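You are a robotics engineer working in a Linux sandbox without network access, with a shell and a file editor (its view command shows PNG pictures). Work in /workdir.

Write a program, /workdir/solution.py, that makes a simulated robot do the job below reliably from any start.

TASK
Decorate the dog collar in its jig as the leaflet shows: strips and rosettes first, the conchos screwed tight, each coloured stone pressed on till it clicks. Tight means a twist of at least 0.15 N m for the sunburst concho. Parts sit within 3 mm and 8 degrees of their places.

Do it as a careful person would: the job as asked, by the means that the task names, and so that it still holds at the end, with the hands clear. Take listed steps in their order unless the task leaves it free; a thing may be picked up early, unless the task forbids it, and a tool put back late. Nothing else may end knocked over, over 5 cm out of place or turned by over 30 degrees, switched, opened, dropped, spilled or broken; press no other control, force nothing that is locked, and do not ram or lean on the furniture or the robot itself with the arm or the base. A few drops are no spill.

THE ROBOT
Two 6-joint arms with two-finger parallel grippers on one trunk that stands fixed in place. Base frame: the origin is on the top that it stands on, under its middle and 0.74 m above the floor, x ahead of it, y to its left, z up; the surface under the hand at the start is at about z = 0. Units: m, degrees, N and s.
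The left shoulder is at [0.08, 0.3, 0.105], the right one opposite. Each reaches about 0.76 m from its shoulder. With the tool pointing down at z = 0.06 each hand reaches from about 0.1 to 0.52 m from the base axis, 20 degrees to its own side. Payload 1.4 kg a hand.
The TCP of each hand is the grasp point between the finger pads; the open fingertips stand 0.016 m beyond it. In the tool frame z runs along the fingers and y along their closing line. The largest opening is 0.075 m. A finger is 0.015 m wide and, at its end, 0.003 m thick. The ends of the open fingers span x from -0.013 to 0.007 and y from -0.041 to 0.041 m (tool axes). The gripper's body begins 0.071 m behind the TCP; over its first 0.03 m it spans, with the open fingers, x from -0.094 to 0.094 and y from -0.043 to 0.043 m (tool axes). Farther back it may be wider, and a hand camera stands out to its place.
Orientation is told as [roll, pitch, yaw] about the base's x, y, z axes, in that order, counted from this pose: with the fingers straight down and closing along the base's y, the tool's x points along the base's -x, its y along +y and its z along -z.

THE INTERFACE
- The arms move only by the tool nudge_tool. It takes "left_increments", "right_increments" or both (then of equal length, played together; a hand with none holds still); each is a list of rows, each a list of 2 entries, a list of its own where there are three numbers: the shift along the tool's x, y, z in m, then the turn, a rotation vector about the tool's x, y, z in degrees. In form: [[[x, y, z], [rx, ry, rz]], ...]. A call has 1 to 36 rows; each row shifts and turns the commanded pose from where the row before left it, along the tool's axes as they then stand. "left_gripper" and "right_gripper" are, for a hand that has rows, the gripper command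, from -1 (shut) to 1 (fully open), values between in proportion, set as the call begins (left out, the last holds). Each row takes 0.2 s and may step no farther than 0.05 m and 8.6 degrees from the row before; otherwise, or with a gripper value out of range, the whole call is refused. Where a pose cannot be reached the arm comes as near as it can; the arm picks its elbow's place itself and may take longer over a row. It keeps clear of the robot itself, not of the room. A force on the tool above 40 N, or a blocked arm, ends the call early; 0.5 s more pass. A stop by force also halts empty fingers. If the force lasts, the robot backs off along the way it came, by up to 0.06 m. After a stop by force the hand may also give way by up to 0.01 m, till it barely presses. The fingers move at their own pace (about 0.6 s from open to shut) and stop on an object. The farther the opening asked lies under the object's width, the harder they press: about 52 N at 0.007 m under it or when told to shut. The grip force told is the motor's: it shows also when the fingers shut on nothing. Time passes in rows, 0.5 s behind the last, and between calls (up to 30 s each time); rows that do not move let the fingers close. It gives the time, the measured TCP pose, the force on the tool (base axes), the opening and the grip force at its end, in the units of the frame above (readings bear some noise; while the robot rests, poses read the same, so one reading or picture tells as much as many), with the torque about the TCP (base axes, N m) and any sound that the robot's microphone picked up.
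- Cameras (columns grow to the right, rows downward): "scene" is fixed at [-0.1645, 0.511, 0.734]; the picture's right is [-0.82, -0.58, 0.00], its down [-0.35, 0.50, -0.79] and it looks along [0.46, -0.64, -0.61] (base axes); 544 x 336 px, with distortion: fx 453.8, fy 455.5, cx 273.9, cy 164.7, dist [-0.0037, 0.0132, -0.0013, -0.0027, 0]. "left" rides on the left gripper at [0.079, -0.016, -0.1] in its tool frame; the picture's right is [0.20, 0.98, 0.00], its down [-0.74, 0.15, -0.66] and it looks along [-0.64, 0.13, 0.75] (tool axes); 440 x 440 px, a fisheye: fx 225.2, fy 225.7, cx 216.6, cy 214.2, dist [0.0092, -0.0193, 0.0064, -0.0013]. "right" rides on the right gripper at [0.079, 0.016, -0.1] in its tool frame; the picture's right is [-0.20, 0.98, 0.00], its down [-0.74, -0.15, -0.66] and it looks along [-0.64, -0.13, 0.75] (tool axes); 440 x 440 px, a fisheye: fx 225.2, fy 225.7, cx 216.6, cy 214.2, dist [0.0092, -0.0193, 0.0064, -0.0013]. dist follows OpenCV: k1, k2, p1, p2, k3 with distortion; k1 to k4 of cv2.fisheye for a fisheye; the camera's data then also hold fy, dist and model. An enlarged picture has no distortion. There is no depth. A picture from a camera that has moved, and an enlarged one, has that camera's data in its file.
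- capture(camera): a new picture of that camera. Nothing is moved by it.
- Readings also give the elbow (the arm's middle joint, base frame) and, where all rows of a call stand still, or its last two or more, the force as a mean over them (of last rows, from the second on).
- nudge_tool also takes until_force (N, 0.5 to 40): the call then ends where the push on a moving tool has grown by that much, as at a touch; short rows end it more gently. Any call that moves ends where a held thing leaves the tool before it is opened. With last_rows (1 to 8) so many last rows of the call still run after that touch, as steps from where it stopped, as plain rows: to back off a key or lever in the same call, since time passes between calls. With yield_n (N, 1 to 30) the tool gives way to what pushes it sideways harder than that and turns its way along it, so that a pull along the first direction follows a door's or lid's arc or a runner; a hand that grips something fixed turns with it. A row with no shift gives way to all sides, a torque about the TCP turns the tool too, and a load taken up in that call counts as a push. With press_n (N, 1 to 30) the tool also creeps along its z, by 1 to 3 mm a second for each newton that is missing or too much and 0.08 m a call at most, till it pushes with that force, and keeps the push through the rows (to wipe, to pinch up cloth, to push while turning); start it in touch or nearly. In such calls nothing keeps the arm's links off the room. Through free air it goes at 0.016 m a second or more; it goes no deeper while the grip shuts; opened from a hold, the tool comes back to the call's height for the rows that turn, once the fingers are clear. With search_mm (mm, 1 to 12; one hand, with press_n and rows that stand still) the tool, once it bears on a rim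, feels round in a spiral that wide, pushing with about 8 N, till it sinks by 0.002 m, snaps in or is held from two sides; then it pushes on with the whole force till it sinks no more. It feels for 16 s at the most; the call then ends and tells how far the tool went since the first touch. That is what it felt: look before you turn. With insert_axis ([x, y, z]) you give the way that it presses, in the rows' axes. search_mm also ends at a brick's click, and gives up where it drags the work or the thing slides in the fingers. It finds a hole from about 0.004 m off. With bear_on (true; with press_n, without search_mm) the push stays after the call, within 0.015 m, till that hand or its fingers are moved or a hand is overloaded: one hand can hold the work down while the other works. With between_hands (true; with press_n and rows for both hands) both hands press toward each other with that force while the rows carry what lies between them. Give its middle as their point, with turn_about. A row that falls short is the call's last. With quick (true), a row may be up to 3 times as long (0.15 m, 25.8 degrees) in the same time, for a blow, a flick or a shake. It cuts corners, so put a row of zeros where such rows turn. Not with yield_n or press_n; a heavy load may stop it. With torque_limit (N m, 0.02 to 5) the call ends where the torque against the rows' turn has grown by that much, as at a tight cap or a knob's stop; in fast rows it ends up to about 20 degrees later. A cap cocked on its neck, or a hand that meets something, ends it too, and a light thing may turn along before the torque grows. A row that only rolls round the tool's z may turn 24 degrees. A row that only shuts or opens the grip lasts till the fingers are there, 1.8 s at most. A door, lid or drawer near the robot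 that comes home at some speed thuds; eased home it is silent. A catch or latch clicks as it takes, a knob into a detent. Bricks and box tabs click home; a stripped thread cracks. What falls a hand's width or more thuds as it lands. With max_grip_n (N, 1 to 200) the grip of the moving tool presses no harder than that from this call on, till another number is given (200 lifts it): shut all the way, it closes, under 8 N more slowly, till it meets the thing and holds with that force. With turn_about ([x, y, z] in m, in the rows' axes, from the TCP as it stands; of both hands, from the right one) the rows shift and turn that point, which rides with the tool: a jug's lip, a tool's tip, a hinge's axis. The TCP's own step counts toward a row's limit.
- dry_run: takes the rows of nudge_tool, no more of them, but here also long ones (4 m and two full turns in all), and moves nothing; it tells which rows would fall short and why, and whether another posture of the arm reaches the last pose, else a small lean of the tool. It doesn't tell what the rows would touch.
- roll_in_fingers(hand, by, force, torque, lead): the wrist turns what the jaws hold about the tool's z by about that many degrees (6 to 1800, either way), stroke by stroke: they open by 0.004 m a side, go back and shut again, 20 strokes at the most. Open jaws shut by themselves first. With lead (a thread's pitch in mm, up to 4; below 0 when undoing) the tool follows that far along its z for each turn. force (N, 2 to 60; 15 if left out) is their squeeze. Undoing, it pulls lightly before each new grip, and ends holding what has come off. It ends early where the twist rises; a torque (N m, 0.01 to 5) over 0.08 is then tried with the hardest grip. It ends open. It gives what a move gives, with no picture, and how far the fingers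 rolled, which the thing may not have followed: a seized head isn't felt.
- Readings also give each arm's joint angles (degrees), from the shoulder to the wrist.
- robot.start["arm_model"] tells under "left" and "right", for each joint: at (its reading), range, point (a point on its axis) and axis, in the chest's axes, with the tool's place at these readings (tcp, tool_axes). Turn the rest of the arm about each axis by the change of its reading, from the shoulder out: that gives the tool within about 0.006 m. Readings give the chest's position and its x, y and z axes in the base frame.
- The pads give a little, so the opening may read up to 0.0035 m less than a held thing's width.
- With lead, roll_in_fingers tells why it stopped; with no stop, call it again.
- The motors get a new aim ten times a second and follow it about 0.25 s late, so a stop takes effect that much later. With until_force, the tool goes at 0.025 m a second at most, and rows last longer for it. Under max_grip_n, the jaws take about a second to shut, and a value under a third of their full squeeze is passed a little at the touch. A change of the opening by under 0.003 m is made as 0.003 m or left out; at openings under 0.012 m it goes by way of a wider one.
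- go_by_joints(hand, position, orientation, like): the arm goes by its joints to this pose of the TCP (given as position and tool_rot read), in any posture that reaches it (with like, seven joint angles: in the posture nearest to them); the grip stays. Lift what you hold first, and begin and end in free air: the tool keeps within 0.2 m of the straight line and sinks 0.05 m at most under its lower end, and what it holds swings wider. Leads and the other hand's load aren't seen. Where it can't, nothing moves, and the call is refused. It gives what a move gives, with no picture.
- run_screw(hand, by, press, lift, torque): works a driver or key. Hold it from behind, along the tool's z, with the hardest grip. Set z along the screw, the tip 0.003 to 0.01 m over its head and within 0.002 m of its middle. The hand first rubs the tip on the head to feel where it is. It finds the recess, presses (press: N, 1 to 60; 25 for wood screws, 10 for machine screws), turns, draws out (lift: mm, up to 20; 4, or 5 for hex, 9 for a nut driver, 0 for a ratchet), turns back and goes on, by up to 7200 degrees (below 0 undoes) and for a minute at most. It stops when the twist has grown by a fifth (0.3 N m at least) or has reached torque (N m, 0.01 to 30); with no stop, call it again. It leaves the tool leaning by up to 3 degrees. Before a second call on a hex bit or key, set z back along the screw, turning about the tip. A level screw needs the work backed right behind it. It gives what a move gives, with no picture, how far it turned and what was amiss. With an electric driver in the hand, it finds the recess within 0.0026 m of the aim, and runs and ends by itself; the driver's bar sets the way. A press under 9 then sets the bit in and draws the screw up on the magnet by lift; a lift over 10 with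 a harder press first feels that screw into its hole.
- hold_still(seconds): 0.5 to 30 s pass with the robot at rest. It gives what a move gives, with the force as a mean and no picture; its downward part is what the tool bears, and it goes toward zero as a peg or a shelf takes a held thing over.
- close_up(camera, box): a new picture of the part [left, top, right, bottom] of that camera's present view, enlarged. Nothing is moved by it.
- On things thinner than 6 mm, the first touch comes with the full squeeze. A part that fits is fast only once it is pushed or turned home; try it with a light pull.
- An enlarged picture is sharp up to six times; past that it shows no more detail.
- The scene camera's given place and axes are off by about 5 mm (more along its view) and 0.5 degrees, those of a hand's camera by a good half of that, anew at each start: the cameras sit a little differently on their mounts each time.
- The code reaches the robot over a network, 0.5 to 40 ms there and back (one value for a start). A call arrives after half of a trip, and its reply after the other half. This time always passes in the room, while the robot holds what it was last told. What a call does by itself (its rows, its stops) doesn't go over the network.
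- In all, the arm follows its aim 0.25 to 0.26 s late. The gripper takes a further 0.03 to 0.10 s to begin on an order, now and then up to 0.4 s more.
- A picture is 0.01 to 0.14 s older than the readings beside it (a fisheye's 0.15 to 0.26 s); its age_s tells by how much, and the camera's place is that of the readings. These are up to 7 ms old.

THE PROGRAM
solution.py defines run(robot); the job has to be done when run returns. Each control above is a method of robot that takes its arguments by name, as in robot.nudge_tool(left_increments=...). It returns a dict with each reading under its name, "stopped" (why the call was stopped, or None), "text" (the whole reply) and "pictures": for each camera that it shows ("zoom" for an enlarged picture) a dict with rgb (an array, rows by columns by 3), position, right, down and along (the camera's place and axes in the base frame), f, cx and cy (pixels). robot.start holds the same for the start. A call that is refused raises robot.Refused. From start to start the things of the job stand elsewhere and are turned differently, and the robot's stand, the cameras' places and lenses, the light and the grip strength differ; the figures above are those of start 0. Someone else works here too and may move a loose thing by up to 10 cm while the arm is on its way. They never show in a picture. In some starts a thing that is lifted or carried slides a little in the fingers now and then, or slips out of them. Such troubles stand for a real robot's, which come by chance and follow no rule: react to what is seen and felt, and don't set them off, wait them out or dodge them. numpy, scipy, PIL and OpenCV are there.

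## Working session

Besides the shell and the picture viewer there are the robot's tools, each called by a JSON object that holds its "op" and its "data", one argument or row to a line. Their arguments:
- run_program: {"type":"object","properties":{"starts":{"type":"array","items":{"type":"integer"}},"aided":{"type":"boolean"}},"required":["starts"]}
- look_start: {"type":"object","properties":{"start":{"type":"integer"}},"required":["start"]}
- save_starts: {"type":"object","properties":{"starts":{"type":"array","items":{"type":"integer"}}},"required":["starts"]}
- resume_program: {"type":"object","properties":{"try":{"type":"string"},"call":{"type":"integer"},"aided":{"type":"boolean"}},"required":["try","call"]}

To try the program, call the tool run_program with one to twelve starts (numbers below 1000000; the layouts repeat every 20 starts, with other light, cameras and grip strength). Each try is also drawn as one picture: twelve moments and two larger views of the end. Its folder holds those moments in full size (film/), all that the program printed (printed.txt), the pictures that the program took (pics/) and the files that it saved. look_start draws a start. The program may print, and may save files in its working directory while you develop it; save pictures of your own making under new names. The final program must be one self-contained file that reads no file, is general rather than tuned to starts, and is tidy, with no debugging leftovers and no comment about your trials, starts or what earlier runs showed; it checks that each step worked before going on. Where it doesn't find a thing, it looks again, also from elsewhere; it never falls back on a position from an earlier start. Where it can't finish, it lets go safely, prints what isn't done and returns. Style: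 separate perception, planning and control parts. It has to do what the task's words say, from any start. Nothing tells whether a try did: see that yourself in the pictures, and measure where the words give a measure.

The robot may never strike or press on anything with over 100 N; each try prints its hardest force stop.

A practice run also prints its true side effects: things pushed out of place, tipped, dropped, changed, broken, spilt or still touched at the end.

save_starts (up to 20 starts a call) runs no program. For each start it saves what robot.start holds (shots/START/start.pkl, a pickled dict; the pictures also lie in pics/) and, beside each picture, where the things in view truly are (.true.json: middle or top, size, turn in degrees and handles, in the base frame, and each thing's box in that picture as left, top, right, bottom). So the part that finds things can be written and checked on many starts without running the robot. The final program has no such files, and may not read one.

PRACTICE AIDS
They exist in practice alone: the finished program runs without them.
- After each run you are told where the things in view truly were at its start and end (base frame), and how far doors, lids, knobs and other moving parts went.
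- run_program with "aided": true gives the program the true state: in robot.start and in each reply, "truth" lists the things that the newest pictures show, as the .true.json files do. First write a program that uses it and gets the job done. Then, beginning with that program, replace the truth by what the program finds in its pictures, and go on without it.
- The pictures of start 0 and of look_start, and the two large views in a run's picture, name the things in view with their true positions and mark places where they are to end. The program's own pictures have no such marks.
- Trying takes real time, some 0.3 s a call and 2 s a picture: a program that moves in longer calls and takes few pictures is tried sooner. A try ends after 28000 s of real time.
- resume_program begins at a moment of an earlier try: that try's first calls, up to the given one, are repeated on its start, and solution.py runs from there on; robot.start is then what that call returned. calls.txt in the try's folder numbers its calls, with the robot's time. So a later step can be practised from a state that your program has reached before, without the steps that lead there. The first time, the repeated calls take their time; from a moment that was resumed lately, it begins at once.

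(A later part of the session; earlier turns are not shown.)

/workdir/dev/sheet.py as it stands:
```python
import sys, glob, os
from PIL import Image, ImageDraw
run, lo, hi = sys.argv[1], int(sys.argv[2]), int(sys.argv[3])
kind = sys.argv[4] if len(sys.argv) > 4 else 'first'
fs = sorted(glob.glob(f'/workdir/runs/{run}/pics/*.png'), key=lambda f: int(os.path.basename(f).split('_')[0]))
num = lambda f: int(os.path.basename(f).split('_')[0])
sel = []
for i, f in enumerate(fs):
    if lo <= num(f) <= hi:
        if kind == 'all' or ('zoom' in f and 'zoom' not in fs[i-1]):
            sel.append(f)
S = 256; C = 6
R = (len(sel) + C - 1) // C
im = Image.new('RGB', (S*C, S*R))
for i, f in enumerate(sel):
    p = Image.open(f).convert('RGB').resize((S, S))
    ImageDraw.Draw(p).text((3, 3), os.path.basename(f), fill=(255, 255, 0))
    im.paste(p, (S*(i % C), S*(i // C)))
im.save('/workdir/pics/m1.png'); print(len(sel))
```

View /workdir/pics/m1.png

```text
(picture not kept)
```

```bash
cd /workdir && cat src/b_shapes.py
```

```text
# ======================================================================================
# The shapes of the things
# ======================================================================================

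# Weights of red, green and blue whose sum falls where one leaves a thing of that colour.
BRIGHT = np.array([0.3, 0.4, 0.3])
DARK = np.array([-0.6, -0.3, -0.1])
WOOD = np.array([0.6, 0.4, 0.0])
BRASS = np.array([0.3, 0.1, -1.1])
GOLD = np.array([0.7, 0.45, -1.0])
TINTS = {"red": np.array([0.5, -1.0, 0.5]), "blue": np.array([-0.6, 0.0, 0.6]),
         "teal": np.array([-0.8, 0.4, 0.4]), "white": np.array([0.0, 0.0, 1.0]),
         "silver": np.array([0.0, 0.0, 1.0]), "black": DARK}

STITCH = 4.01 * MM

# The colours of the things in a usual light.
PALETTE = {"table": (86, 62, 43), "board": (139, 99, 57), "leather": (97, 46, 25),
           "white": (188, 179, 160), "silver": (135, 128, 119), "black": (29, 26, 24),
           "red": (146, 41, 33), "blue": (51, 82, 136), "teal": (39, 133, 141),
           "brass": (104, 65, 20)}


class Edges:
    """Points on edges, each with the edge's direction, its outer side and its colour."""

    def __init__(self, points, along, outward, colour):
        self.points = np.asarray(points, float).reshape(-1, 3)
        self.along, self.outward, self.colour = (
            np.broadcast_to(np.asarray(value, float), self.points.shape)
            for value in (along, outward, colour))

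    def __len__(self):
        return len(self.points)

    def __add__(self, other):
        return Edges(*(np.vstack(pair) for pair in zip(self.columns(), other.columns())))

    def __getitem__(self, chosen):
        return Edges(*(column[chosen] for column in self.columns()))

    def columns(self):
        return self.points, self.along, self.outward, self.colour

    def moved(self, frame):
        turn = frame[:3, :3].T
        return Edges(apply(frame, self.points), self.along @ turn, self.outward @ turn,
                     self.colour)

    def facing(self, eye, normals):
        return ((eye - self.points) * normals).sum(1) > 0

    @staticmethod
    def join(parts):
        return Edges(*(np.vstack(column) for column in zip(*(p.columns() for p in parts))))

    @staticmethod
    def line(start, end, outward, colour, count, spare=0.08):
        start, end = np.asarray(start, float), np.asarray(end, float)
        shares = np.linspace(spare, 1 - spare, count)[:, None]
        return Edges(start + shares * (end - start), unit(end - start), outward, colour)

    @staticmethod
    def polygon(corners, colour, spacing, inward=False):
        """The sides of a level polygon whose corners run anticlockwise."""
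        sides = []
        for start, end in zip(corners, np.roll(corners, -1, axis=0)):
            length = np.linalg.norm(end - start)
            outward = np.cross(unit(end - start), -UP if inward else UP)
            sides.append(Edges.line(start, end, outward, colour, int(length / spacing) + 1,
                                    min(0.25, 0.6 * spacing / length)))
        return Edges.join(sides)

    @staticmethod
    def ring(radius, height, colour, count, inward=False):
        radial = circle(1.0, 0.0, count)
        return Edges(circle(radius, height, count), np.cross(UP, radial),
                     -radial if inward else radial, colour)

    @staticmethod
    def seams(x, ys, z, width, length, colour):
        """Two rows of stitches along y; the width and length are half those of a stitch."""
        outward = circle(1.0, 0.0, 4)
        stitch = Edges(outward * [width, length, 0], np.cross(UP, outward), outward, colour)
        return Edges.join([stitch.moved(pose([side * x, y, z])) for side in (-1, 1) for y in ys])

    @staticmethod
    def flanks(radius, bottom, top, eye, colour, count):
        """The two lines along which an upright cylinder turns away from the eye."""
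        heading = np.arctan2(eye[1], eye[0])
        aside = np.arccos(min(1.0, radius / np.hypot(eye[0], eye[1])))
        radials = [np.array([np.cos(a), np.sin(a), 0]) for a in (heading - aside, heading + aside)]
        return Edges.join([Edges.line(radius * radial + bottom * UP, radius * radial + top * UP,
                                      radial, colour, count, 0.15) for radial in radials])


def rectangle(xs, ys, z):
    return np.array([[xs[0], ys[0], z], [xs[1], ys[0], z], [xs[1], ys[1], z], [xs[0], ys[1], z]])


def within(points, box, grown=0.0):
    xs, ys = box[:2]
    return ((points[..., 0] > xs[0] - grown) & (points[..., 0] < xs[1] + grown)
            & (points[..., 1] > ys[0] - grown) & (points[..., 1] < ys[1] + grown))


class Gripper:
    """The hand in the tool's frame. A finger's corners are told from its pad outward."""

    TIP = 16 * MM
    FULL_OPENING = 75 * MM
    PAD_NEAR, PAD_FAR, PAD_SLANT, NAIL, OUTER, KINK, SHANK = np.array([
        [5.5, 0, 16], [-5.0, 0, 16.2], [-20.1, 0, -0.4], [5.5, 1.47, 16.24],
        [5.83, 3.2, 15], [6.0, 7.4, -9.7], [6.14, 13.0, -24.2]]) * MM
    END = np.array([[6, 0, 16.2], [6, 3, 16.2], [-5, 0, 16.2], [-5, 3, 16.2], [6, 0, -10],
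                    [6, 7.4, -10], [-29, 0, -10], [-29, 6, -10]]) * MM
    ROOT = np.array([[6, 0, -10], [6, 7.4, -10], [-29, 0, -10], [-29, 6, -10], [8, 0, -57],
                     [8, 28, -55], [-90, 0, -57], [-90, 28, -57]]) * MM
    BODY = Hull([[x, y, z] for x in (-0.094, 0.02) for y in (-0.06, 0.06) for z in (-0.062, -0.25)])
    PALM = np.array(list(product((-94, 20), (-43, 43), (-71, -101)))) * MM
    CAMERA = np.array(list(product((60, 94), (-38, 38), (-75, -125)))) * MM
    WRIST = np.array([-44, 0, -165]) * MM

    @classmethod
    @lru_cache(maxsize=64)
    def skin(cls, opening):
        """Points on the hand's surface, closest together at the fingertips."""
        def lines(corners, count):
            return np.vstack([np.linspace(*ends, count) for ends in combinations(corners, 2)])

        def sides(corners, count):
            return np.linspace(lines(corners[:4], 3), lines(corners[4:], 3), count).reshape(-1, 3)

        finger = np.vstack([lines(cls.END[:4], 6), sides(cls.END, 10), sides(cls.ROOT, 12)])
        finger = np.unique(finger.round(5), axis=0) + [0, opening / 2, 0]
        palm = level_grid((-0.094, 0.025), (-0.043, 0.045), 10.5 * MM, -0.071).reshape(-1, 3)
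        return np.vstack([finger, finger * [1, -1, 1], lines(cls.CAMERA, 4), palm])

    @classmethod
    @lru_cache(maxsize=64)
    def fingers(cls, opening):
        return [Hull((corners + [0, opening / 2, 0]) * [1, side, 1])
                for corners in (cls.END, cls.ROOT) for side in (-1, 1)]

    @classmethod
    def edges(cls, opening, eye):
        parts = []
        for side in (-1, 1):
            lines = [(cls.OUTER, cls.KINK, [0, 1, 0], 12), (cls.KINK, cls.SHANK, [0, 1, 0], 8),
                     (cls.NAIL - [0, 0.3 * MM, 0], cls.NAIL + [0, 0.3 * MM, 0], UP, 5)]
            if side * eye[1] < opening / 2 - 3 * MM:
                lines += [(cls.PAD_NEAR, cls.PAD_FAR, [0, -1, 0], 8),
                          (cls.PAD_FAR, cls.PAD_SLANT, [0, -1, 0], 12)]
            mirror, out = np.array([1, side, 1]), np.array([0, opening / 2, 0])
            parts += [Edges.line((start + out) * mirror, (end + out) * mirror, outward * mirror,
                                 DARK, count, 0.12) for start, end, outward, count in lines]
        return Edges.join(parts)


def prism_outline(top, bottom, eye):
    """The outline of a prism from the edges of its top and bottom faces."""
    wall_shows = top.facing(eye, top.outward)
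    if eye[2] < bottom.points[0, 2]:
        wall_shows = ~wall_shows
    return top[~wall_shows] + bottom[wall_shows]


class Bench:
    """The jig and the board beside it: their spans in x and y, and their tops."""

    JIG = ((-0.0341, 0.0341), (-0.2833, 0.2577), 0.0166)
    TROUGH = ((-0.020, 0.020), (-0.2713, 0.2457), 0.0166)
    BOARD = ((0.0601, 0.1699), (-0.255, 0.2344), 0.008)
    BUCKLE = ((-0.020, 0.020), (0.185, 0.2457), 0.021)
    PEGS = {(0.085, -0.215): "red", (0.085, 0.075): "teal", (0.085, 0.195): "teal"}
    RESTS = [((0.131, 0.159), (y - 0.004, y + 0.004), 0.016)
             for y in (-0.215, -0.155, 0.135, 0.195)]

    def __init__(self):
        self.jig = Edges.polygon(rectangle(*self.JIG), BRIGHT, 4 * MM)
        self.foot = Edges.polygon(rectangle(*self.JIG[:2], 0.0), BRIGHT, 4 * MM)
        self.trough = Edges.polygon(rectangle(*self.TROUGH), BRIGHT, 4 * MM, inward=True)
        self.board = Edges.polygon(rectangle(*self.BOARD), WOOD, 4 * MM)
        (xs, ys, top), (inner_xs, inner_ys, _) = self.JIG, self.TROUGH
        boxes = [self.BOARD, *self.RESTS, (inner_xs, inner_ys, Collar.TOP)]
        boxes += [(span, ys, top) for span in zip(xs, inner_xs)]
        boxes += [(xs, span, top) for span in zip(ys, inner_ys)]
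        peg = Hull(np.vstack([circle(7 * MM, z, 12) for z in (-0.02, 16 * MM)]))
        peg_pin = Hull(np.vstack([circle(2 * MM, z, 8) for z in (0, 21.5 * MM)]))
        pegs = [pose([x, y, 0]) for x, y in self.PEGS]
        self.floors = [Hull.box(*box) for box in boxes] + [peg.moved(at) for at in pegs]
        self.spikes = [peg_pin.moved(at) for at in pegs] + [Hull.box(*self.BUCKLE)]

    def edges(self, eye):
        towards = eye - self.jig.points
        wall = (towards * self.jig.outward).sum(1) / towards[:, 2]
        return (self.jig[(wall < 0) | (wall > 0.35)] + self.foot[wall > 0.35] + self.board
                + self.trough[~self.trough.facing(eye, self.trough.outward)])

    @classmethod
    def height(cls, points, grown=0.0):
        return np.select([within(points, cls.JIG, grown), within(points, cls.BOARD, grown)],
                         [cls.JIG[2], cls.BOARD[2]], 0.0)

    @classmethod
    def paint(cls, points):
        """The rough colours of the bench seen from above, with the rosettes on their pegs."""
        places = [np.linalg.norm(points[..., :2] - peg, axis=-1) < 0.017 for peg in cls.PEGS]
        places += [within(points, box) for box in (cls.TROUGH, cls.JIG, cls.BOARD)]
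        colours = [PALETTE[name] for name in (*cls.PEGS.values(), "leather", "white", "board")]
        return np.select([place[..., None] for place in places], np.array(colours),
                         np.array(PALETTE["table"])).astype(np.float32)


class Pin:
    """A pin or post on the collar; above its neck it is chamfered."""

    def __init__(self, y, radius, neck, top, colour):
        self.y, self.radius, self.neck, self.top, self.colour = y, radius, neck, top, colour
        self.solid = Hull(np.vstack([circle(radius, z, 8) for z in (0, top)]) + [0, y, 0])

    def edges(self, eye):
        eye = eye - [0, self.y, 0]
        foot, neck = (Edges.ring(self.radius, z, self.colour, 16) for z in (Collar.TOP, self.neck))
        nearness = foot.outward @ unit(eye * [1, 1, 0])
        edges = (Edges.flanks(self.radius, Collar.TOP, self.neck, eye, self.colour, 6)
                 + foot[nearness > 0.3] + neck[(nearness < -0.1) & (nearness > -0.8)])
        return edges.moved(pose([0, self.y, 0]))


class Collar:
    """The strap in the jig, with its pins, posts and two rows of stitches."""

    TOP = 14.3 * MM
    PIN = (1.96 * MM, 20.0 * MM, 22.2 * MM, np.array([-0.25, 1.0, -1.0]))
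    POST = (2.54 * MM, 20.95 * MM, 22.8 * MM, TINTS["silver"])
    PINS = (-0.160, -0.128, -0.096, 0.096, 0.128, 0.160)
    POSTS = (-0.054, 0.0, 0.054)

    def __init__(self):
        self.pins = ([Pin(y, *self.PIN) for y in self.PINS]
                     + [Pin(y, *self.POST) for y in self.POSTS])
        self.stitches = Edges.seams(16.47 * MM, 1.55 * MM + STITCH * np.arange(-52, 45), 14.35 * MM,
                                    0.39 * MM, 1.49 * MM, np.array([-0.3, 0.6, 0.6]))

    def pin_edges(self, eye):
        return Edges.join([pin.edges(eye) for pin in self.pins])


class Dome:
    """The cap of an upright spheroid, from the height of its foot to that of its top."""

    def __init__(self, radius, centre, foot, top, tint):
        self.centre, self.semi_axes = centre * UP, np.array([radius, radius, top - centre])
        narrowing = np.sqrt(1 - ((foot - centre) / (top - centre)) ** 2)
        self.foot = Edges.ring(radius * narrowing, foot, tint, 48)
        rings = [circle(np.cos(angle), np.sin(angle), 16) for angle in np.linspace(0, 1.4, 5)]
        self.solid = Hull(np.vstack(rings) * self.semi_axes + self.centre)

    def showing(self, edges, eye, least=0.0):
        """Those of the edges on the dome whose slope faces the eye."""
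        normals = unit((edges.points - self.centre) / self.semi_axes ** 2)
        return edges[(normals * unit(eye - edges.points)).sum(1) > least]

    def outline(self, eye):
        scaled, tint = (eye - self.centre) / self.semi_axes, self.foot.colour[0]
        near = 1 / np.linalg.norm(scaled)
        rim = Edges.ring(np.sqrt(1 - near ** 2), near, tint, 48)
        rim = rim.moved(pose(axes=turn_onto(UP, scaled)))
        rim = Edges(self.centre + rim.points * self.semi_axes, rim.along * self.semi_axes,
                    unit(rim.outward / self.semi_axes), tint)
        return rim[rim.points[:, 2] > self.foot.points[0, 2]]


class Stone:
    """A brass cup with a coloured dome.

    Every part's frame has z up from its underside. RADIUS is half the width that the
    fingers grip, WAIST the height of the middle of that wall and SPAN half the length.
    PLAY is its room on the pin, YAW its turn there, and period the turn after which it
    looks the same.
    """

    name = "stone"
    COLOURS = ("red", "blue", "white")
    RADIUS, BEZEL, SHOULDER, HEIGHT = 8 * MM, 7.15 * MM, 7.78 * MM, 12.15 * MM
    DOME, DOME_CENTRE, HOLE = 6.89 * MM, 7.72 * MM, 2.4 * MM
    WAIST, SPAN, PLAY, YAW, period = 3.6 * MM, RADIUS, 0.4 * MM, 0.0, 0.0

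    def __init__(self, colour):
        self.colour = colour
        self.dome = Dome(self.DOME, self.DOME_CENTRE, self.SHOULDER, self.HEIGHT, TINTS[colour])
        self.cup = Hull(np.vstack([circle(self.RADIUS, z, 24) for z in (0, self.BEZEL)]))
        self.solid = Hull(np.vstack([self.cup.corners, self.dome.solid.corners]))

    def edges(self, eye, up=UP):
        tint, chamfer = (BRASS, 0.0) if eye[2] > 0 else (GOLD, 0.5 * MM)
        bezel, base = (Edges.ring(self.RADIUS, z, tint, 40) for z in (self.BEZEL, chamfer))
        wall = bezel.facing(eye, bezel.outward)
        cup = Edges.flanks(self.RADIUS, 0.0, self.BEZEL, eye, tint, 5)
        if eye[2] > 0:
            cup += base[wall] + bezel[~wall] + Edges(bezel.points, bezel.along, -UP, WOOD)[wall]
        else:
            cup += base + bezel[wall] + Edges.ring(self.HOLE, 0.0, BRIGHT, 16, inward=True)
        dome = self.dome.outline(eye) + self.dome.showing(self.dome.foot, eye)
        return (dome[~self.cup.hides(eye, dome.points, -0.1 * MM)]
                + cup[~self.dome.solid.hides(eye, cup.points, 0.3 * MM * (eye[2] > 0))])

    outline = edges


class Concho:
    """A silver disc with a fluted wall and twelve dark rays on its shallow dome."""

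    name = "concho"
    RADIUS, SHOULDER, HEIGHT, HOLE = 13.5 * MM, 7.6 * MM, 11 * MM, 2.85 * MM
    # Radius and height along its section, from the middle of its back to the dome.
    PROFILE = np.array([[0, 0], [12.9, 0], [13.5, 0.6], [13.5, 7.6], [12.6, 8.3], [9, 9.9]]) * MM
    RAY = (2.69 * MM, 8.23 * MM, 11.81 * MM, 0.83 * MM)
    RAY_HEIGHTS = (11.13 * MM, 10.12 * MM, 8.47 * MM)
    WAIST, SPAN, PLAY, YAW, period = 3.8 * MM, RADIUS, 0.2 * MM, 0.0, np.pi / 6

    def __init__(self, colour="silver"):
        self.colour = colour
        self.body = Hull(np.vstack([circle(self.RADIUS, z, 24) for z in (0, self.SHOULDER)]))
        self.solid = Hull(np.vstack([self.body.corners, circle(4 * MM, self.HEIGHT, 8)]))
        self.dome = Dome(12.6 * MM, 7.3 * MM, 8.3 * MM, 11.2 * MM, TINTS[colour])
        (inner, middle, outer, width), heights = self.RAY, self.RAY_HEIGHTS
        ray = Edges.join([Edges.line([end, 0.15 * side * width, z],
                                     [middle, side * width, heights[1]], [0, side, 0], DARK, 2, 0.3)
                          for end, z in ((inner, heights[0]), (outer, heights[2]))
                          for side in (-1, 1)])
        self.rays = Edges.join([ray.moved(pose(axes=rotation(k * self.period * UP)))
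                                for k in range(12)])

    def outline(self, eye):
        return Edges.ring(self.RADIUS, self.SHOULDER * (eye[2] > 0), TINTS["silver"], 72)

    @staticmethod
    def shines(points, normals, eye, up):
        """Whether a mirror at each of the points shows the eye the sky."""
        sight = unit(eye - points)
        cosines = (normals * sight).sum(1)
        return (cosines > 0.05) & ((2 * cosines[:, None] * normals - sight) @ up > 0.05)

    def lit_wall(self, eye, up):
        wall = circle(self.RADIUS, self.WAIST, 96)
        return wall[self.shines(wall, unit(wall * [1, 1, 0]), eye, up)]

    def edges(self, eye, up):
        """Being a mirror, it stands out only where one face shines and the next doesn't."""
        if unit(eye - self.WAIST * UP)[2] > 0.55 and up[2] > 0.7:
            return self.outline(eye) + self.rays
        hole = Edges.ring(self.HOLE, 0.0, TINTS["silver"], 16, inward=True)
        edges = [self.dome.showing(self.rays, eye, 0.3),
                 hole[self.shines(hole.points, -UP, eye, up)]]
        slopes = unit(np.diff(self.PROFILE, axis=0))
        for corner, before, after in zip(self.PROFILE[1:], slopes, slopes[1:]):
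            rim = Edges.ring(*corner, TINTS["silver"], 96)
            first, second = (self.shines(rim.points, z * rim.outward - r * UP, eye, up)
                             for r, z in (before, after))
            edges += [Edges(rim.points, rim.along, r * rim.outward + z * UP, rim.colour)[ends]
                      for (r, z), ends in ((before, first & ~second), (-after, second & ~first))]
        return Edges.join(edges)


class Rosette:
    """A leather disc with sixteen scallops."""

    name = "rosette"
    RADIUS, SCALLOP, HEIGHT, HOLE = 18.27 * MM, 1.55 * MM, 3 * MM, 2.95 * MM
    WAIST, SPAN, PLAY, YAW, period = 1.5 * MM, RADIUS, 0.5 * MM, np.pi / 16, np.pi / 8

    def __init__(self, colour):
        self.colour = colour
        self.solid = Hull(np.vstack([circle(self.RADIUS, z, 16) for z in (0, self.HEIGHT)]))
        angles = (np.arange(16)[:, None] + np.linspace(-0.34, 0.34, 5)).ravel() * self.period
        points, ahead = self.border(angles), self.border(angles + 1e-4)
        along = unit(ahead - points)
        self.bottom = Edges(points, along, np.cross(along, UP), TINTS[colour])
        self.top = self.bottom.moved(pose(self.HEIGHT * UP))

    def border(self, angles):
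        radii = self.RADIUS - self.SCALLOP * (1 - np.abs(np.cos(8 * angles)))
        return np.c_[radii * np.cos(angles), radii * np.sin(angles), 0 * angles]

    def edges(self, eye, up):
        face = self.HEIGHT * (eye[2] > 0)
        hole = Edges.ring(self.HOLE, face, TINTS[self.colour], 16, inward=True)
        edges = prism_outline(self.top, self.bottom, eye)
        clear = np.abs((unit(eye * [1, 1, 0]) * unit(edges.points * [1, 1, 0])).sum(1)) > 0.35
        return edges[clear | (np.abs(edges.points[:, 2] - face) < 1e-6)] + hole


class Strip:
    """A black leather strip along y with pointed ends and three holes."""

    name = "strip"
    RADIUS, SIDE, POINT, HEIGHT = 12.86 * MM, 40.8 * MM, 49.15 * MM, 3 * MM
    HOLE, PITCH = 2.96 * MM, 32 * MM
    WAIST, SPAN, PLAY, YAW, period = 1.5 * MM, POINT, 1 * MM, 0.0, np.pi

    def __init__(self, colour="black"):
        self.colour = colour
        half = np.array([[self.RADIUS, -self.SIDE, 0], [self.RADIUS, self.SIDE, 0],
                         [0, self.POINT, 0]])
        corners = np.vstack([half, -half])
        self.bottom = Edges.polygon(corners, DARK, 2 * MM)
        self.top = self.bottom.moved(pose(self.HEIGHT * UP))
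        self.solid = Hull(np.vstack([corners, corners + self.HEIGHT * UP]))
        self.holes = [Edges.join([Edges.ring(self.HOLE, z, DARK, 10, True).moved(pose([0, y, 0]))
                                  for y in (-self.PITCH, 0, self.PITCH)]) for z in (self.HEIGHT, 0)]
        self.stitches = Edges.seams(10.8 * MM, STITCH * np.arange(-9.5, 10), self.HEIGHT,
                                    0.39 * MM, 1.49 * MM, 2 * BRIGHT)

    def outline(self, eye):
        return prism_outline(self.top, self.bottom, eye)

    def edges(self, eye, up):
        holes = prism_outline(*self.holes, eye)
        across = np.abs((unit((eye - holes.points) * [1, 1, 0]) * holes.outward).sum(1))
        return self.outline(eye) + holes[across > 0.6] + self.stitches


@dataclass(eq=False)
class Seat:
    """The place of one part on the collar: over the pin at y, with its underside at height."""

    shape: object
    y: float
    height: float
    base: object = None

    @property
    def frame(self):
        """The seated part's pose on the collar."""
        return pose([0, self.y, self.height], rotation(self.shape.YAW * UP))

    @property
    def entry(self):
        """The height of the top of the pin or post."""
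        return (Collar.POST if self.y in Collar.POSTS else Collar.PIN)[2]

    @property
    def threaded(self):
        """The height at which the part comes to rest on its pin before it is fastened."""
        return self.height + {"concho": 2.8 * MM, "stone": 1.3 * MM}.get(self.shape.name, 0.0)

    def takes(self, shape):
        return (shape.name, shape.colour) == (self.shape.name, self.shape.colour)

    def __str__(self):
        return f"the {self.shape.colour} {self.shape.name} {self.y / MM:+.0f} mm from the middle"


def leaflet_steps():
    """The seats in the leaflet's order: strips, rosettes, conchos, then the stones."""
    upper = Collar.TOP + 2.8 * MM
    strips = {side: Seat(Strip(), side * 0.128, Collar.TOP) for side in (1, -1)}
    rosettes = [Seat(Rosette(colour), y, Collar.TOP)
                for y, colour in zip(Collar.POSTS[::-1], ("teal", "red", "teal"))]
    conchos = [Seat(Concho(), rosette.y, upper, rosette) for rosette in rosettes]
    stones = [Seat(Stone(colour), y, upper, strips[np.sign(y)]) for y, colour
              in zip(Collar.PINS[::-1], ("blue", "red", "white", "white", "red", "blue"))]
    return [*strips.values(), *rosettes, *conchos, *stones]
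```

```bash
cd /workdir && for d in $(ls -d runs/02[0-9]_* runs/03*); do f=$d/verbose.txt; [ -f $f ] || f=$d/printed.txt; n=$(grep -c "TROUBLE.*left the tool\|^the.*left the tool" $f); if [ $n -gt 0 ]; then echo "$d $n: $(grep "PRINT.*left the tool\|^the.*left the tool" $f | cut -c1-110 | sed 's/from the middle: the//; s/hand was stopped: stopped in//' | tr '\n' '|') => $(grep -h "decorated\|Not done" $d/printed.txt | cut -c1-60)"; fi; done; ls -d runs/02[0-9]_* runs/03* | wc -l
```

```text
runs/021_start62 1: 491 PRINT the silver concho -54 mm  left  row 10 (left hand): | => Not done: the silver concho -54 mm from the middle; the blue
runs/023_start79 2: 1073 PRINT the silver concho +0 mm  left  row 6 (left hand): t| => The collar is decorated.
runs/024_start86 4: 67 PRINT the black strip +128 mm  left  row 8 (left hand): the|131 PRINT the black strip +128 mm  left  row 14 (left hand): t|211 PRINT the black strip +128 mm  left  row 11 (left hand): t|232 PRINT the black strip +128 mm  left  row 5 (left hand): th| => Not done: the black strip -128 mm from the middle; the teal 
runs/024_start87 1: 460 PRINT the silver concho -54 mm  right  row 13 (right hand)| => Not done: the silver concho -54 mm from the middle; the blue
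runs/024_start90 1: 183 PRINT the red rosette +0 mm  right  row 9 (right hand): th| => The collar is decorated.
runs/024_start94 2: 437 PRINT the silver concho -54 mm  right  row 5 (right hand):|505 PRINT the silver concho -54 mm  right  row 9 (right hand):| => The collar is decorated.
runs/026_start109 1: 441 PRINT the silver concho -54 mm  right  row 4 (right hand):| => The collar is decorated.
runs/026_start86 1: 97 PRINT the black strip -128 mm  right  row 8 (right hand): t| => Not done: the black strip -128 mm from the middle; the teal 
runs/027_start110 1: 72 PRINT the black strip +128 mm  left  row 20 (left hand): th| => The collar is decorated.
runs/027_start111 1: 181 PRINT the teal rosette -54 mm  left  row 6 (left hand): th| => The collar is decorated.
runs/027_start113 1: 182 PRINT the teal rosette -54 mm  left  row 12 (left hand): t| => The collar is decorated.
runs/028_start134 1: 133 PRINT the teal rosette +54 mm  left  row 5 (left hand): th| => The collar is decorated.
runs/030_start154 2: 140 PRINT the teal rosette +54 mm  left  row 8 (left hand): th|546 PRINT the silver concho -54 mm  left  row 5 (left hand): t| => The collar is decorated.
runs/030_start155 1: 136 PRINT the teal rosette +54 mm  left  row 10 (left hand): t| => The collar is decorated.
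runs/033_start214 2: 104 PRINT the black strip -128 mm  right  row 8 (right hand): |163 PRINT the black strip -128 mm  right  row 5 (right hand): | => Not done: the black strip -128 mm from the middle; the teal 
111
```

```bash
cd /workdir && sed -n '100,112p;158,168p;234,243p' runs/033_start214/calls.txt; cat dev/force.py | head -40; ls runs | tail -40 | tr '\n' ' '; ls dev/e*.py | head -0; grep -l "resume" -r dev/*.py | head
```

```text
100 169.9 s nudge_tool
101 172.3 s nudge_tool
102 173.6 s nudge_tool
103 175.9 s nudge_tool
104 178.7 s nudge_tool
105 180.2 s nudge_tool
106 182.0 s nudge_tool
107 184.7 s nudge_tool
108 185.4 s go_by_joints
109 185.5 s capture
110 187.1 s close_up
111 199.8 s nudge_tool
112 201.6 s nudge_tool
158 394.1 s nudge_tool
159 401.2 s nudge_tool
160 408.6 s nudge_tool
161 410.5 s nudge_tool
162 411.8 s nudge_tool
163 413.4 s nudge_tool
164 414.9 s nudge_tool
165 416.7 s nudge_tool
166 419.4 s nudge_tool
167 420.1 s go_by_joints
168 420.1 s capture
234 761.9 s nudge_tool
235 769.0 s nudge_tool
236 776.2 s nudge_tool
237 782.5 s nudge_tool
238 783.8 s nudge_tool
239 785.3 s nudge_tool
240 787.0 s nudge_tool
241 789.8 s nudge_tool
242 790.5 s go_by_joints
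243 790.5 s capture
Job.PLAIN_TO_SEE=0.99
_fb=find_bench
def find_bench(look):
    b,s=_fb(look); say('BENCH',b[:3,3]/MM,round(yaw_of(b)/DEG),round(s,2))
    return b,(s if look.pictures[0].fisheye else 0.1)
def _work(j):
    j.survey(); j.work_on(j.scene.open_seats[0]); raise KeyError('test stop')
Job.work=_work
028_start137 028_start138 028_start140 028_start145 028_start146 029_start138 030_start148 030_start150 030_start151 030_start152 030_start153 030_start154 030_start155 030_start156 030_start159 030_start160 030_start165 030_start166 031_start145 031_start146 032_start200 032_start201 032_start202 032_start203 032_start204 032_start205 032_start206 032_start207 032_start208 032_start209 033_start206 033_start210 033_start212 033_start213 033_start214 033_start215 033_start219 033_start226 033_start246 033_start266 
```

```bash
cd /workdir && for r in 026_start86 024_start86 027_start110; do echo == $r; grep -v "^left_\|^right_" runs/$r/verbose.txt | awk '$1>=60 && $1<260' | grep "GRASP\|TROUBLE\|REST\|DONE\|shut" | grep -v None | cut -c1-150 | head -42; done
```

```text
== 026_start86
65   shut 15 0.0259 9.6
81 DONE the black strip +128 mm from the middle t=132 real=284
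81 GRASP strip -0.128 ('right', 'black strip [ 117.6 -119.7    8.0] t0', '[ 117.6 -119.7   24.5] [81  0  0]', 0.0357, 3.0) 0.2s
86 GRASP strip -0.128 ('right', 'black strip [ 117.3 -120.1    8.0] t0', '[ 117.3 -120.1   24.5] [81  0  0]', 0.0357, 1.9) 0.3s
95   shut 15 0.0255 15.8
97 TROUBLE the right hand was stopped: stopped in row 8 (right hand): the held thing left the tool; the commanded pose is now the measured one
== 024_start86
65   shut 15 0.0259 9.3
67 TROUBLE the left hand was stopped: stopped in row 8 (left hand): the held thing left the tool; the commanded pose is now the measured one
73 GRASP strip 0.128 ('left', 'black strip [ 117.7 -119.6    8.0] t0', '[ 117.9 -118.0   24.8] [-99  -6   0]', 0.0357, 7.7) 2.4s
77 GRASP strip 0.128 ('left', 'black strip [ 117.3 -120.9    8.0] t0', '[ 117.6 -119.3   24.8] [-99  -6   0]', 0.0357, 6.9) 2.2s
86   shut 15 0.0255 11.5
102 TROUBLE the strip doesn't sit yet
108 GRASP strip 0.128 ('left', 'black strip [ -0.1 128.4  14.9] t0', '[ -0.1 128.4  31.3] [-90   0   0]', 0.0317, 4.1) 1.6s
112 GRASP strip 0.128 ('left', 'black strip [  0.4 127.7  16.9] t11', '[ -1.3 127.7  32.5] [-90   0   6]', 0.0317, 6.5) 2.7s
122   shut 15 0.0259 9.6
131 TROUBLE the left hand was stopped: stopped in row 14 (left hand): the held thing left the tool; the commanded pose is now the measured one
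137 GRASP strip 0.128 ('left', 'black strip [ -0.6 128.3  16.9] t10', '[ -2.3 128.3  32.8] [-90   0   6]', 0.0317, 6.4) 2.5s
142 GRASP strip 0.128 ('left', 'black strip [ -0.9 129.1  16.9] t10', '[ -2.6 129.1  32.7] [-90   0   6]', 0.0317, 7.0) 3.5s
151   shut 15 0.0255 14.1
167 TROUBLE the strip doesn't sit yet
172 GRASP strip 0.128 ('left', 'black strip [ -0.5 128.8  14.5] t0', '[ -0.5 128.8  31.3] [-90   0   0]', 0.0317, 4.8) 4.1s
177 GRASP strip 0.128 ('left', 'black strip [ -0.6 129.5  17.0] t11', '[ -2.3 129.5  32.6] [-90   0   6]', 0.0317, 7.3) 2.5s
187   shut 15 0.0255 11.5
211 TROUBLE the left hand was stopped: stopped in row 11 (left hand): the held thing left the tool; the commanded pose is now the measured one
217 GRASP strip 0.128 ('left', 'black strip [  0.2 129.1  17.1] t11', '[ -1.5 129.1  32.7] [-91   0   6]', 0.0317, 6.5) 2.1s
222 GRASP strip 0.128 ('left', 'black strip [ -0.1 128.9  17.1] t11', '[ -1.8 128.8  32.6] [-91   0   6]', 0.0317, 7.4) 2.4s
231   shut 15 0.0255 13.4
232 TROUBLE the left hand was stopped: stopped in row 5 (left hand): the held thing left the tool; the commanded pose is now the measured one
239 GRASP strip 0.128 ('left', 'black strip [ -0.8 129.1  17.1] t10', '[ -2.5 129.1  32.9] [-90   0   6]', 0.0317, 6.4) 1.9s
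244 GRASP strip 0.128 ('left', 'black strip [ -0.9 129.6  17.1] t11', '[ -2.6 129.6  32.7] [-90   0   6]', 0.0317, 7.7) 2.3s
254   shut 15 0.0255 13.7
== 027_start110
67   shut 15 0.0258 10.4
72 TROUBLE the left hand was stopped: stopped in row 20 (left hand): the held thing left the tool; the commanded pose is now the measured one
78 GRASP strip 0.128 ('left', 'black strip [ -0.1 128.0  14.3] t0', '[ -0.1 128.0  31.2] [-90   0   0]', 0.0317, 5.0) 3.1s
82 GRASP strip 0.128 ('left', 'black strip [ -0.4 127.9  14.3] t0', '[ -0.4 127.9  31.2] [-90   0   0]', 0.0317, 5.0) 5.5s
89   shut 15 0.0255 15.4
105 DONE the black strip +128 mm from the middle t=174 real=237
105 GRASP strip -0.128 ('right', 'black strip [ 138.7 -100.4    8.0] t0', '[ 138.7 -100.4   24.5] [89  0  0]', 0.0357, 2.3) 0.3s
113 GRASP strip -0.128 ('right', 'black strip [ 137.7 -100.4    8.1] t0', '[ 137.7 -100.4   24.5] [89  0  0]', 0.0357, 1.3) 0.4s
123   shut 15 0.0255 17.5
138 DONE the black strip -128 mm from the middle t=258 real=303
138 GRASP rosette 0.054 ('right', 'teal rosette [85.4 75.6 16.0] t0', '[85.4 75.6 31.5] [30  0  0]', 0.0465, 0.9) 0.7s
143 GRASP rosette 0.054 ('right', 'teal rosette [85.4 76.0 16.0] t0', '[85.4 76.0 31.5] [30  0  0]', 0.0465, 0.2) 0.6s
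153   shut 15 0.0353 15.3
169 DONE the teal rosette +54 mm from the middle t=339 real=361
169 GRASP rosette 0.0 ('right', 'red rosette [  85.7 -214.6   16.0] t0', '[  85.7 -214.6   31.5] [30  0  0]', 0.0465, 1.1) 0.3s
174 GRASP rosette 0.0 ('right', 'red rosette [  85.5 -214.5   16.0] t0', '[  85.5 -214.6   31.5] [30  0  0]', 0.0465, 0.6) 0.6s
183   shut 15 0.0353 14.8
199 DONE the red rosette +0 mm from the middle t=413 real=414
199 GRASP rosette -0.054 ('left', 'teal rosette [ 85.4 195.4  16.0] t0', '[ 85.4 195.4  31.5] [-15   0   0]', 0.0465, 2.8) 1.6s
204 GRASP rosette -0.054 ('left', 'teal rosette [ 85.4 195.2  16.0] t0', '[ 85.4 195.1  31.5] [-15   0   0]', 0.0465, 2.2) 0.5s
212   shut 15 0.0342 14.8
228 DONE the teal rosette -54 mm from the middle t=483 real=470
228 GRASP concho 0.054 ('right', 'silver concho [71.2  1.2  8.0] t0', '[71.2  1.2 27.0] [0 0 0]', 0.037, 0.7) 0.6s
236 GRASP concho 0.054 ('right', 'silver concho [71.3  1.7  8.0] t0', '[71.2  1.7 27.0] [0 0 0]', 0.037, 0.2) 0.5s
244   shut 25 0.0258 22.9
```

```bash
cd /workdir && python3 dev/sheet.py 026_start86 100 260
```

```text
20
```

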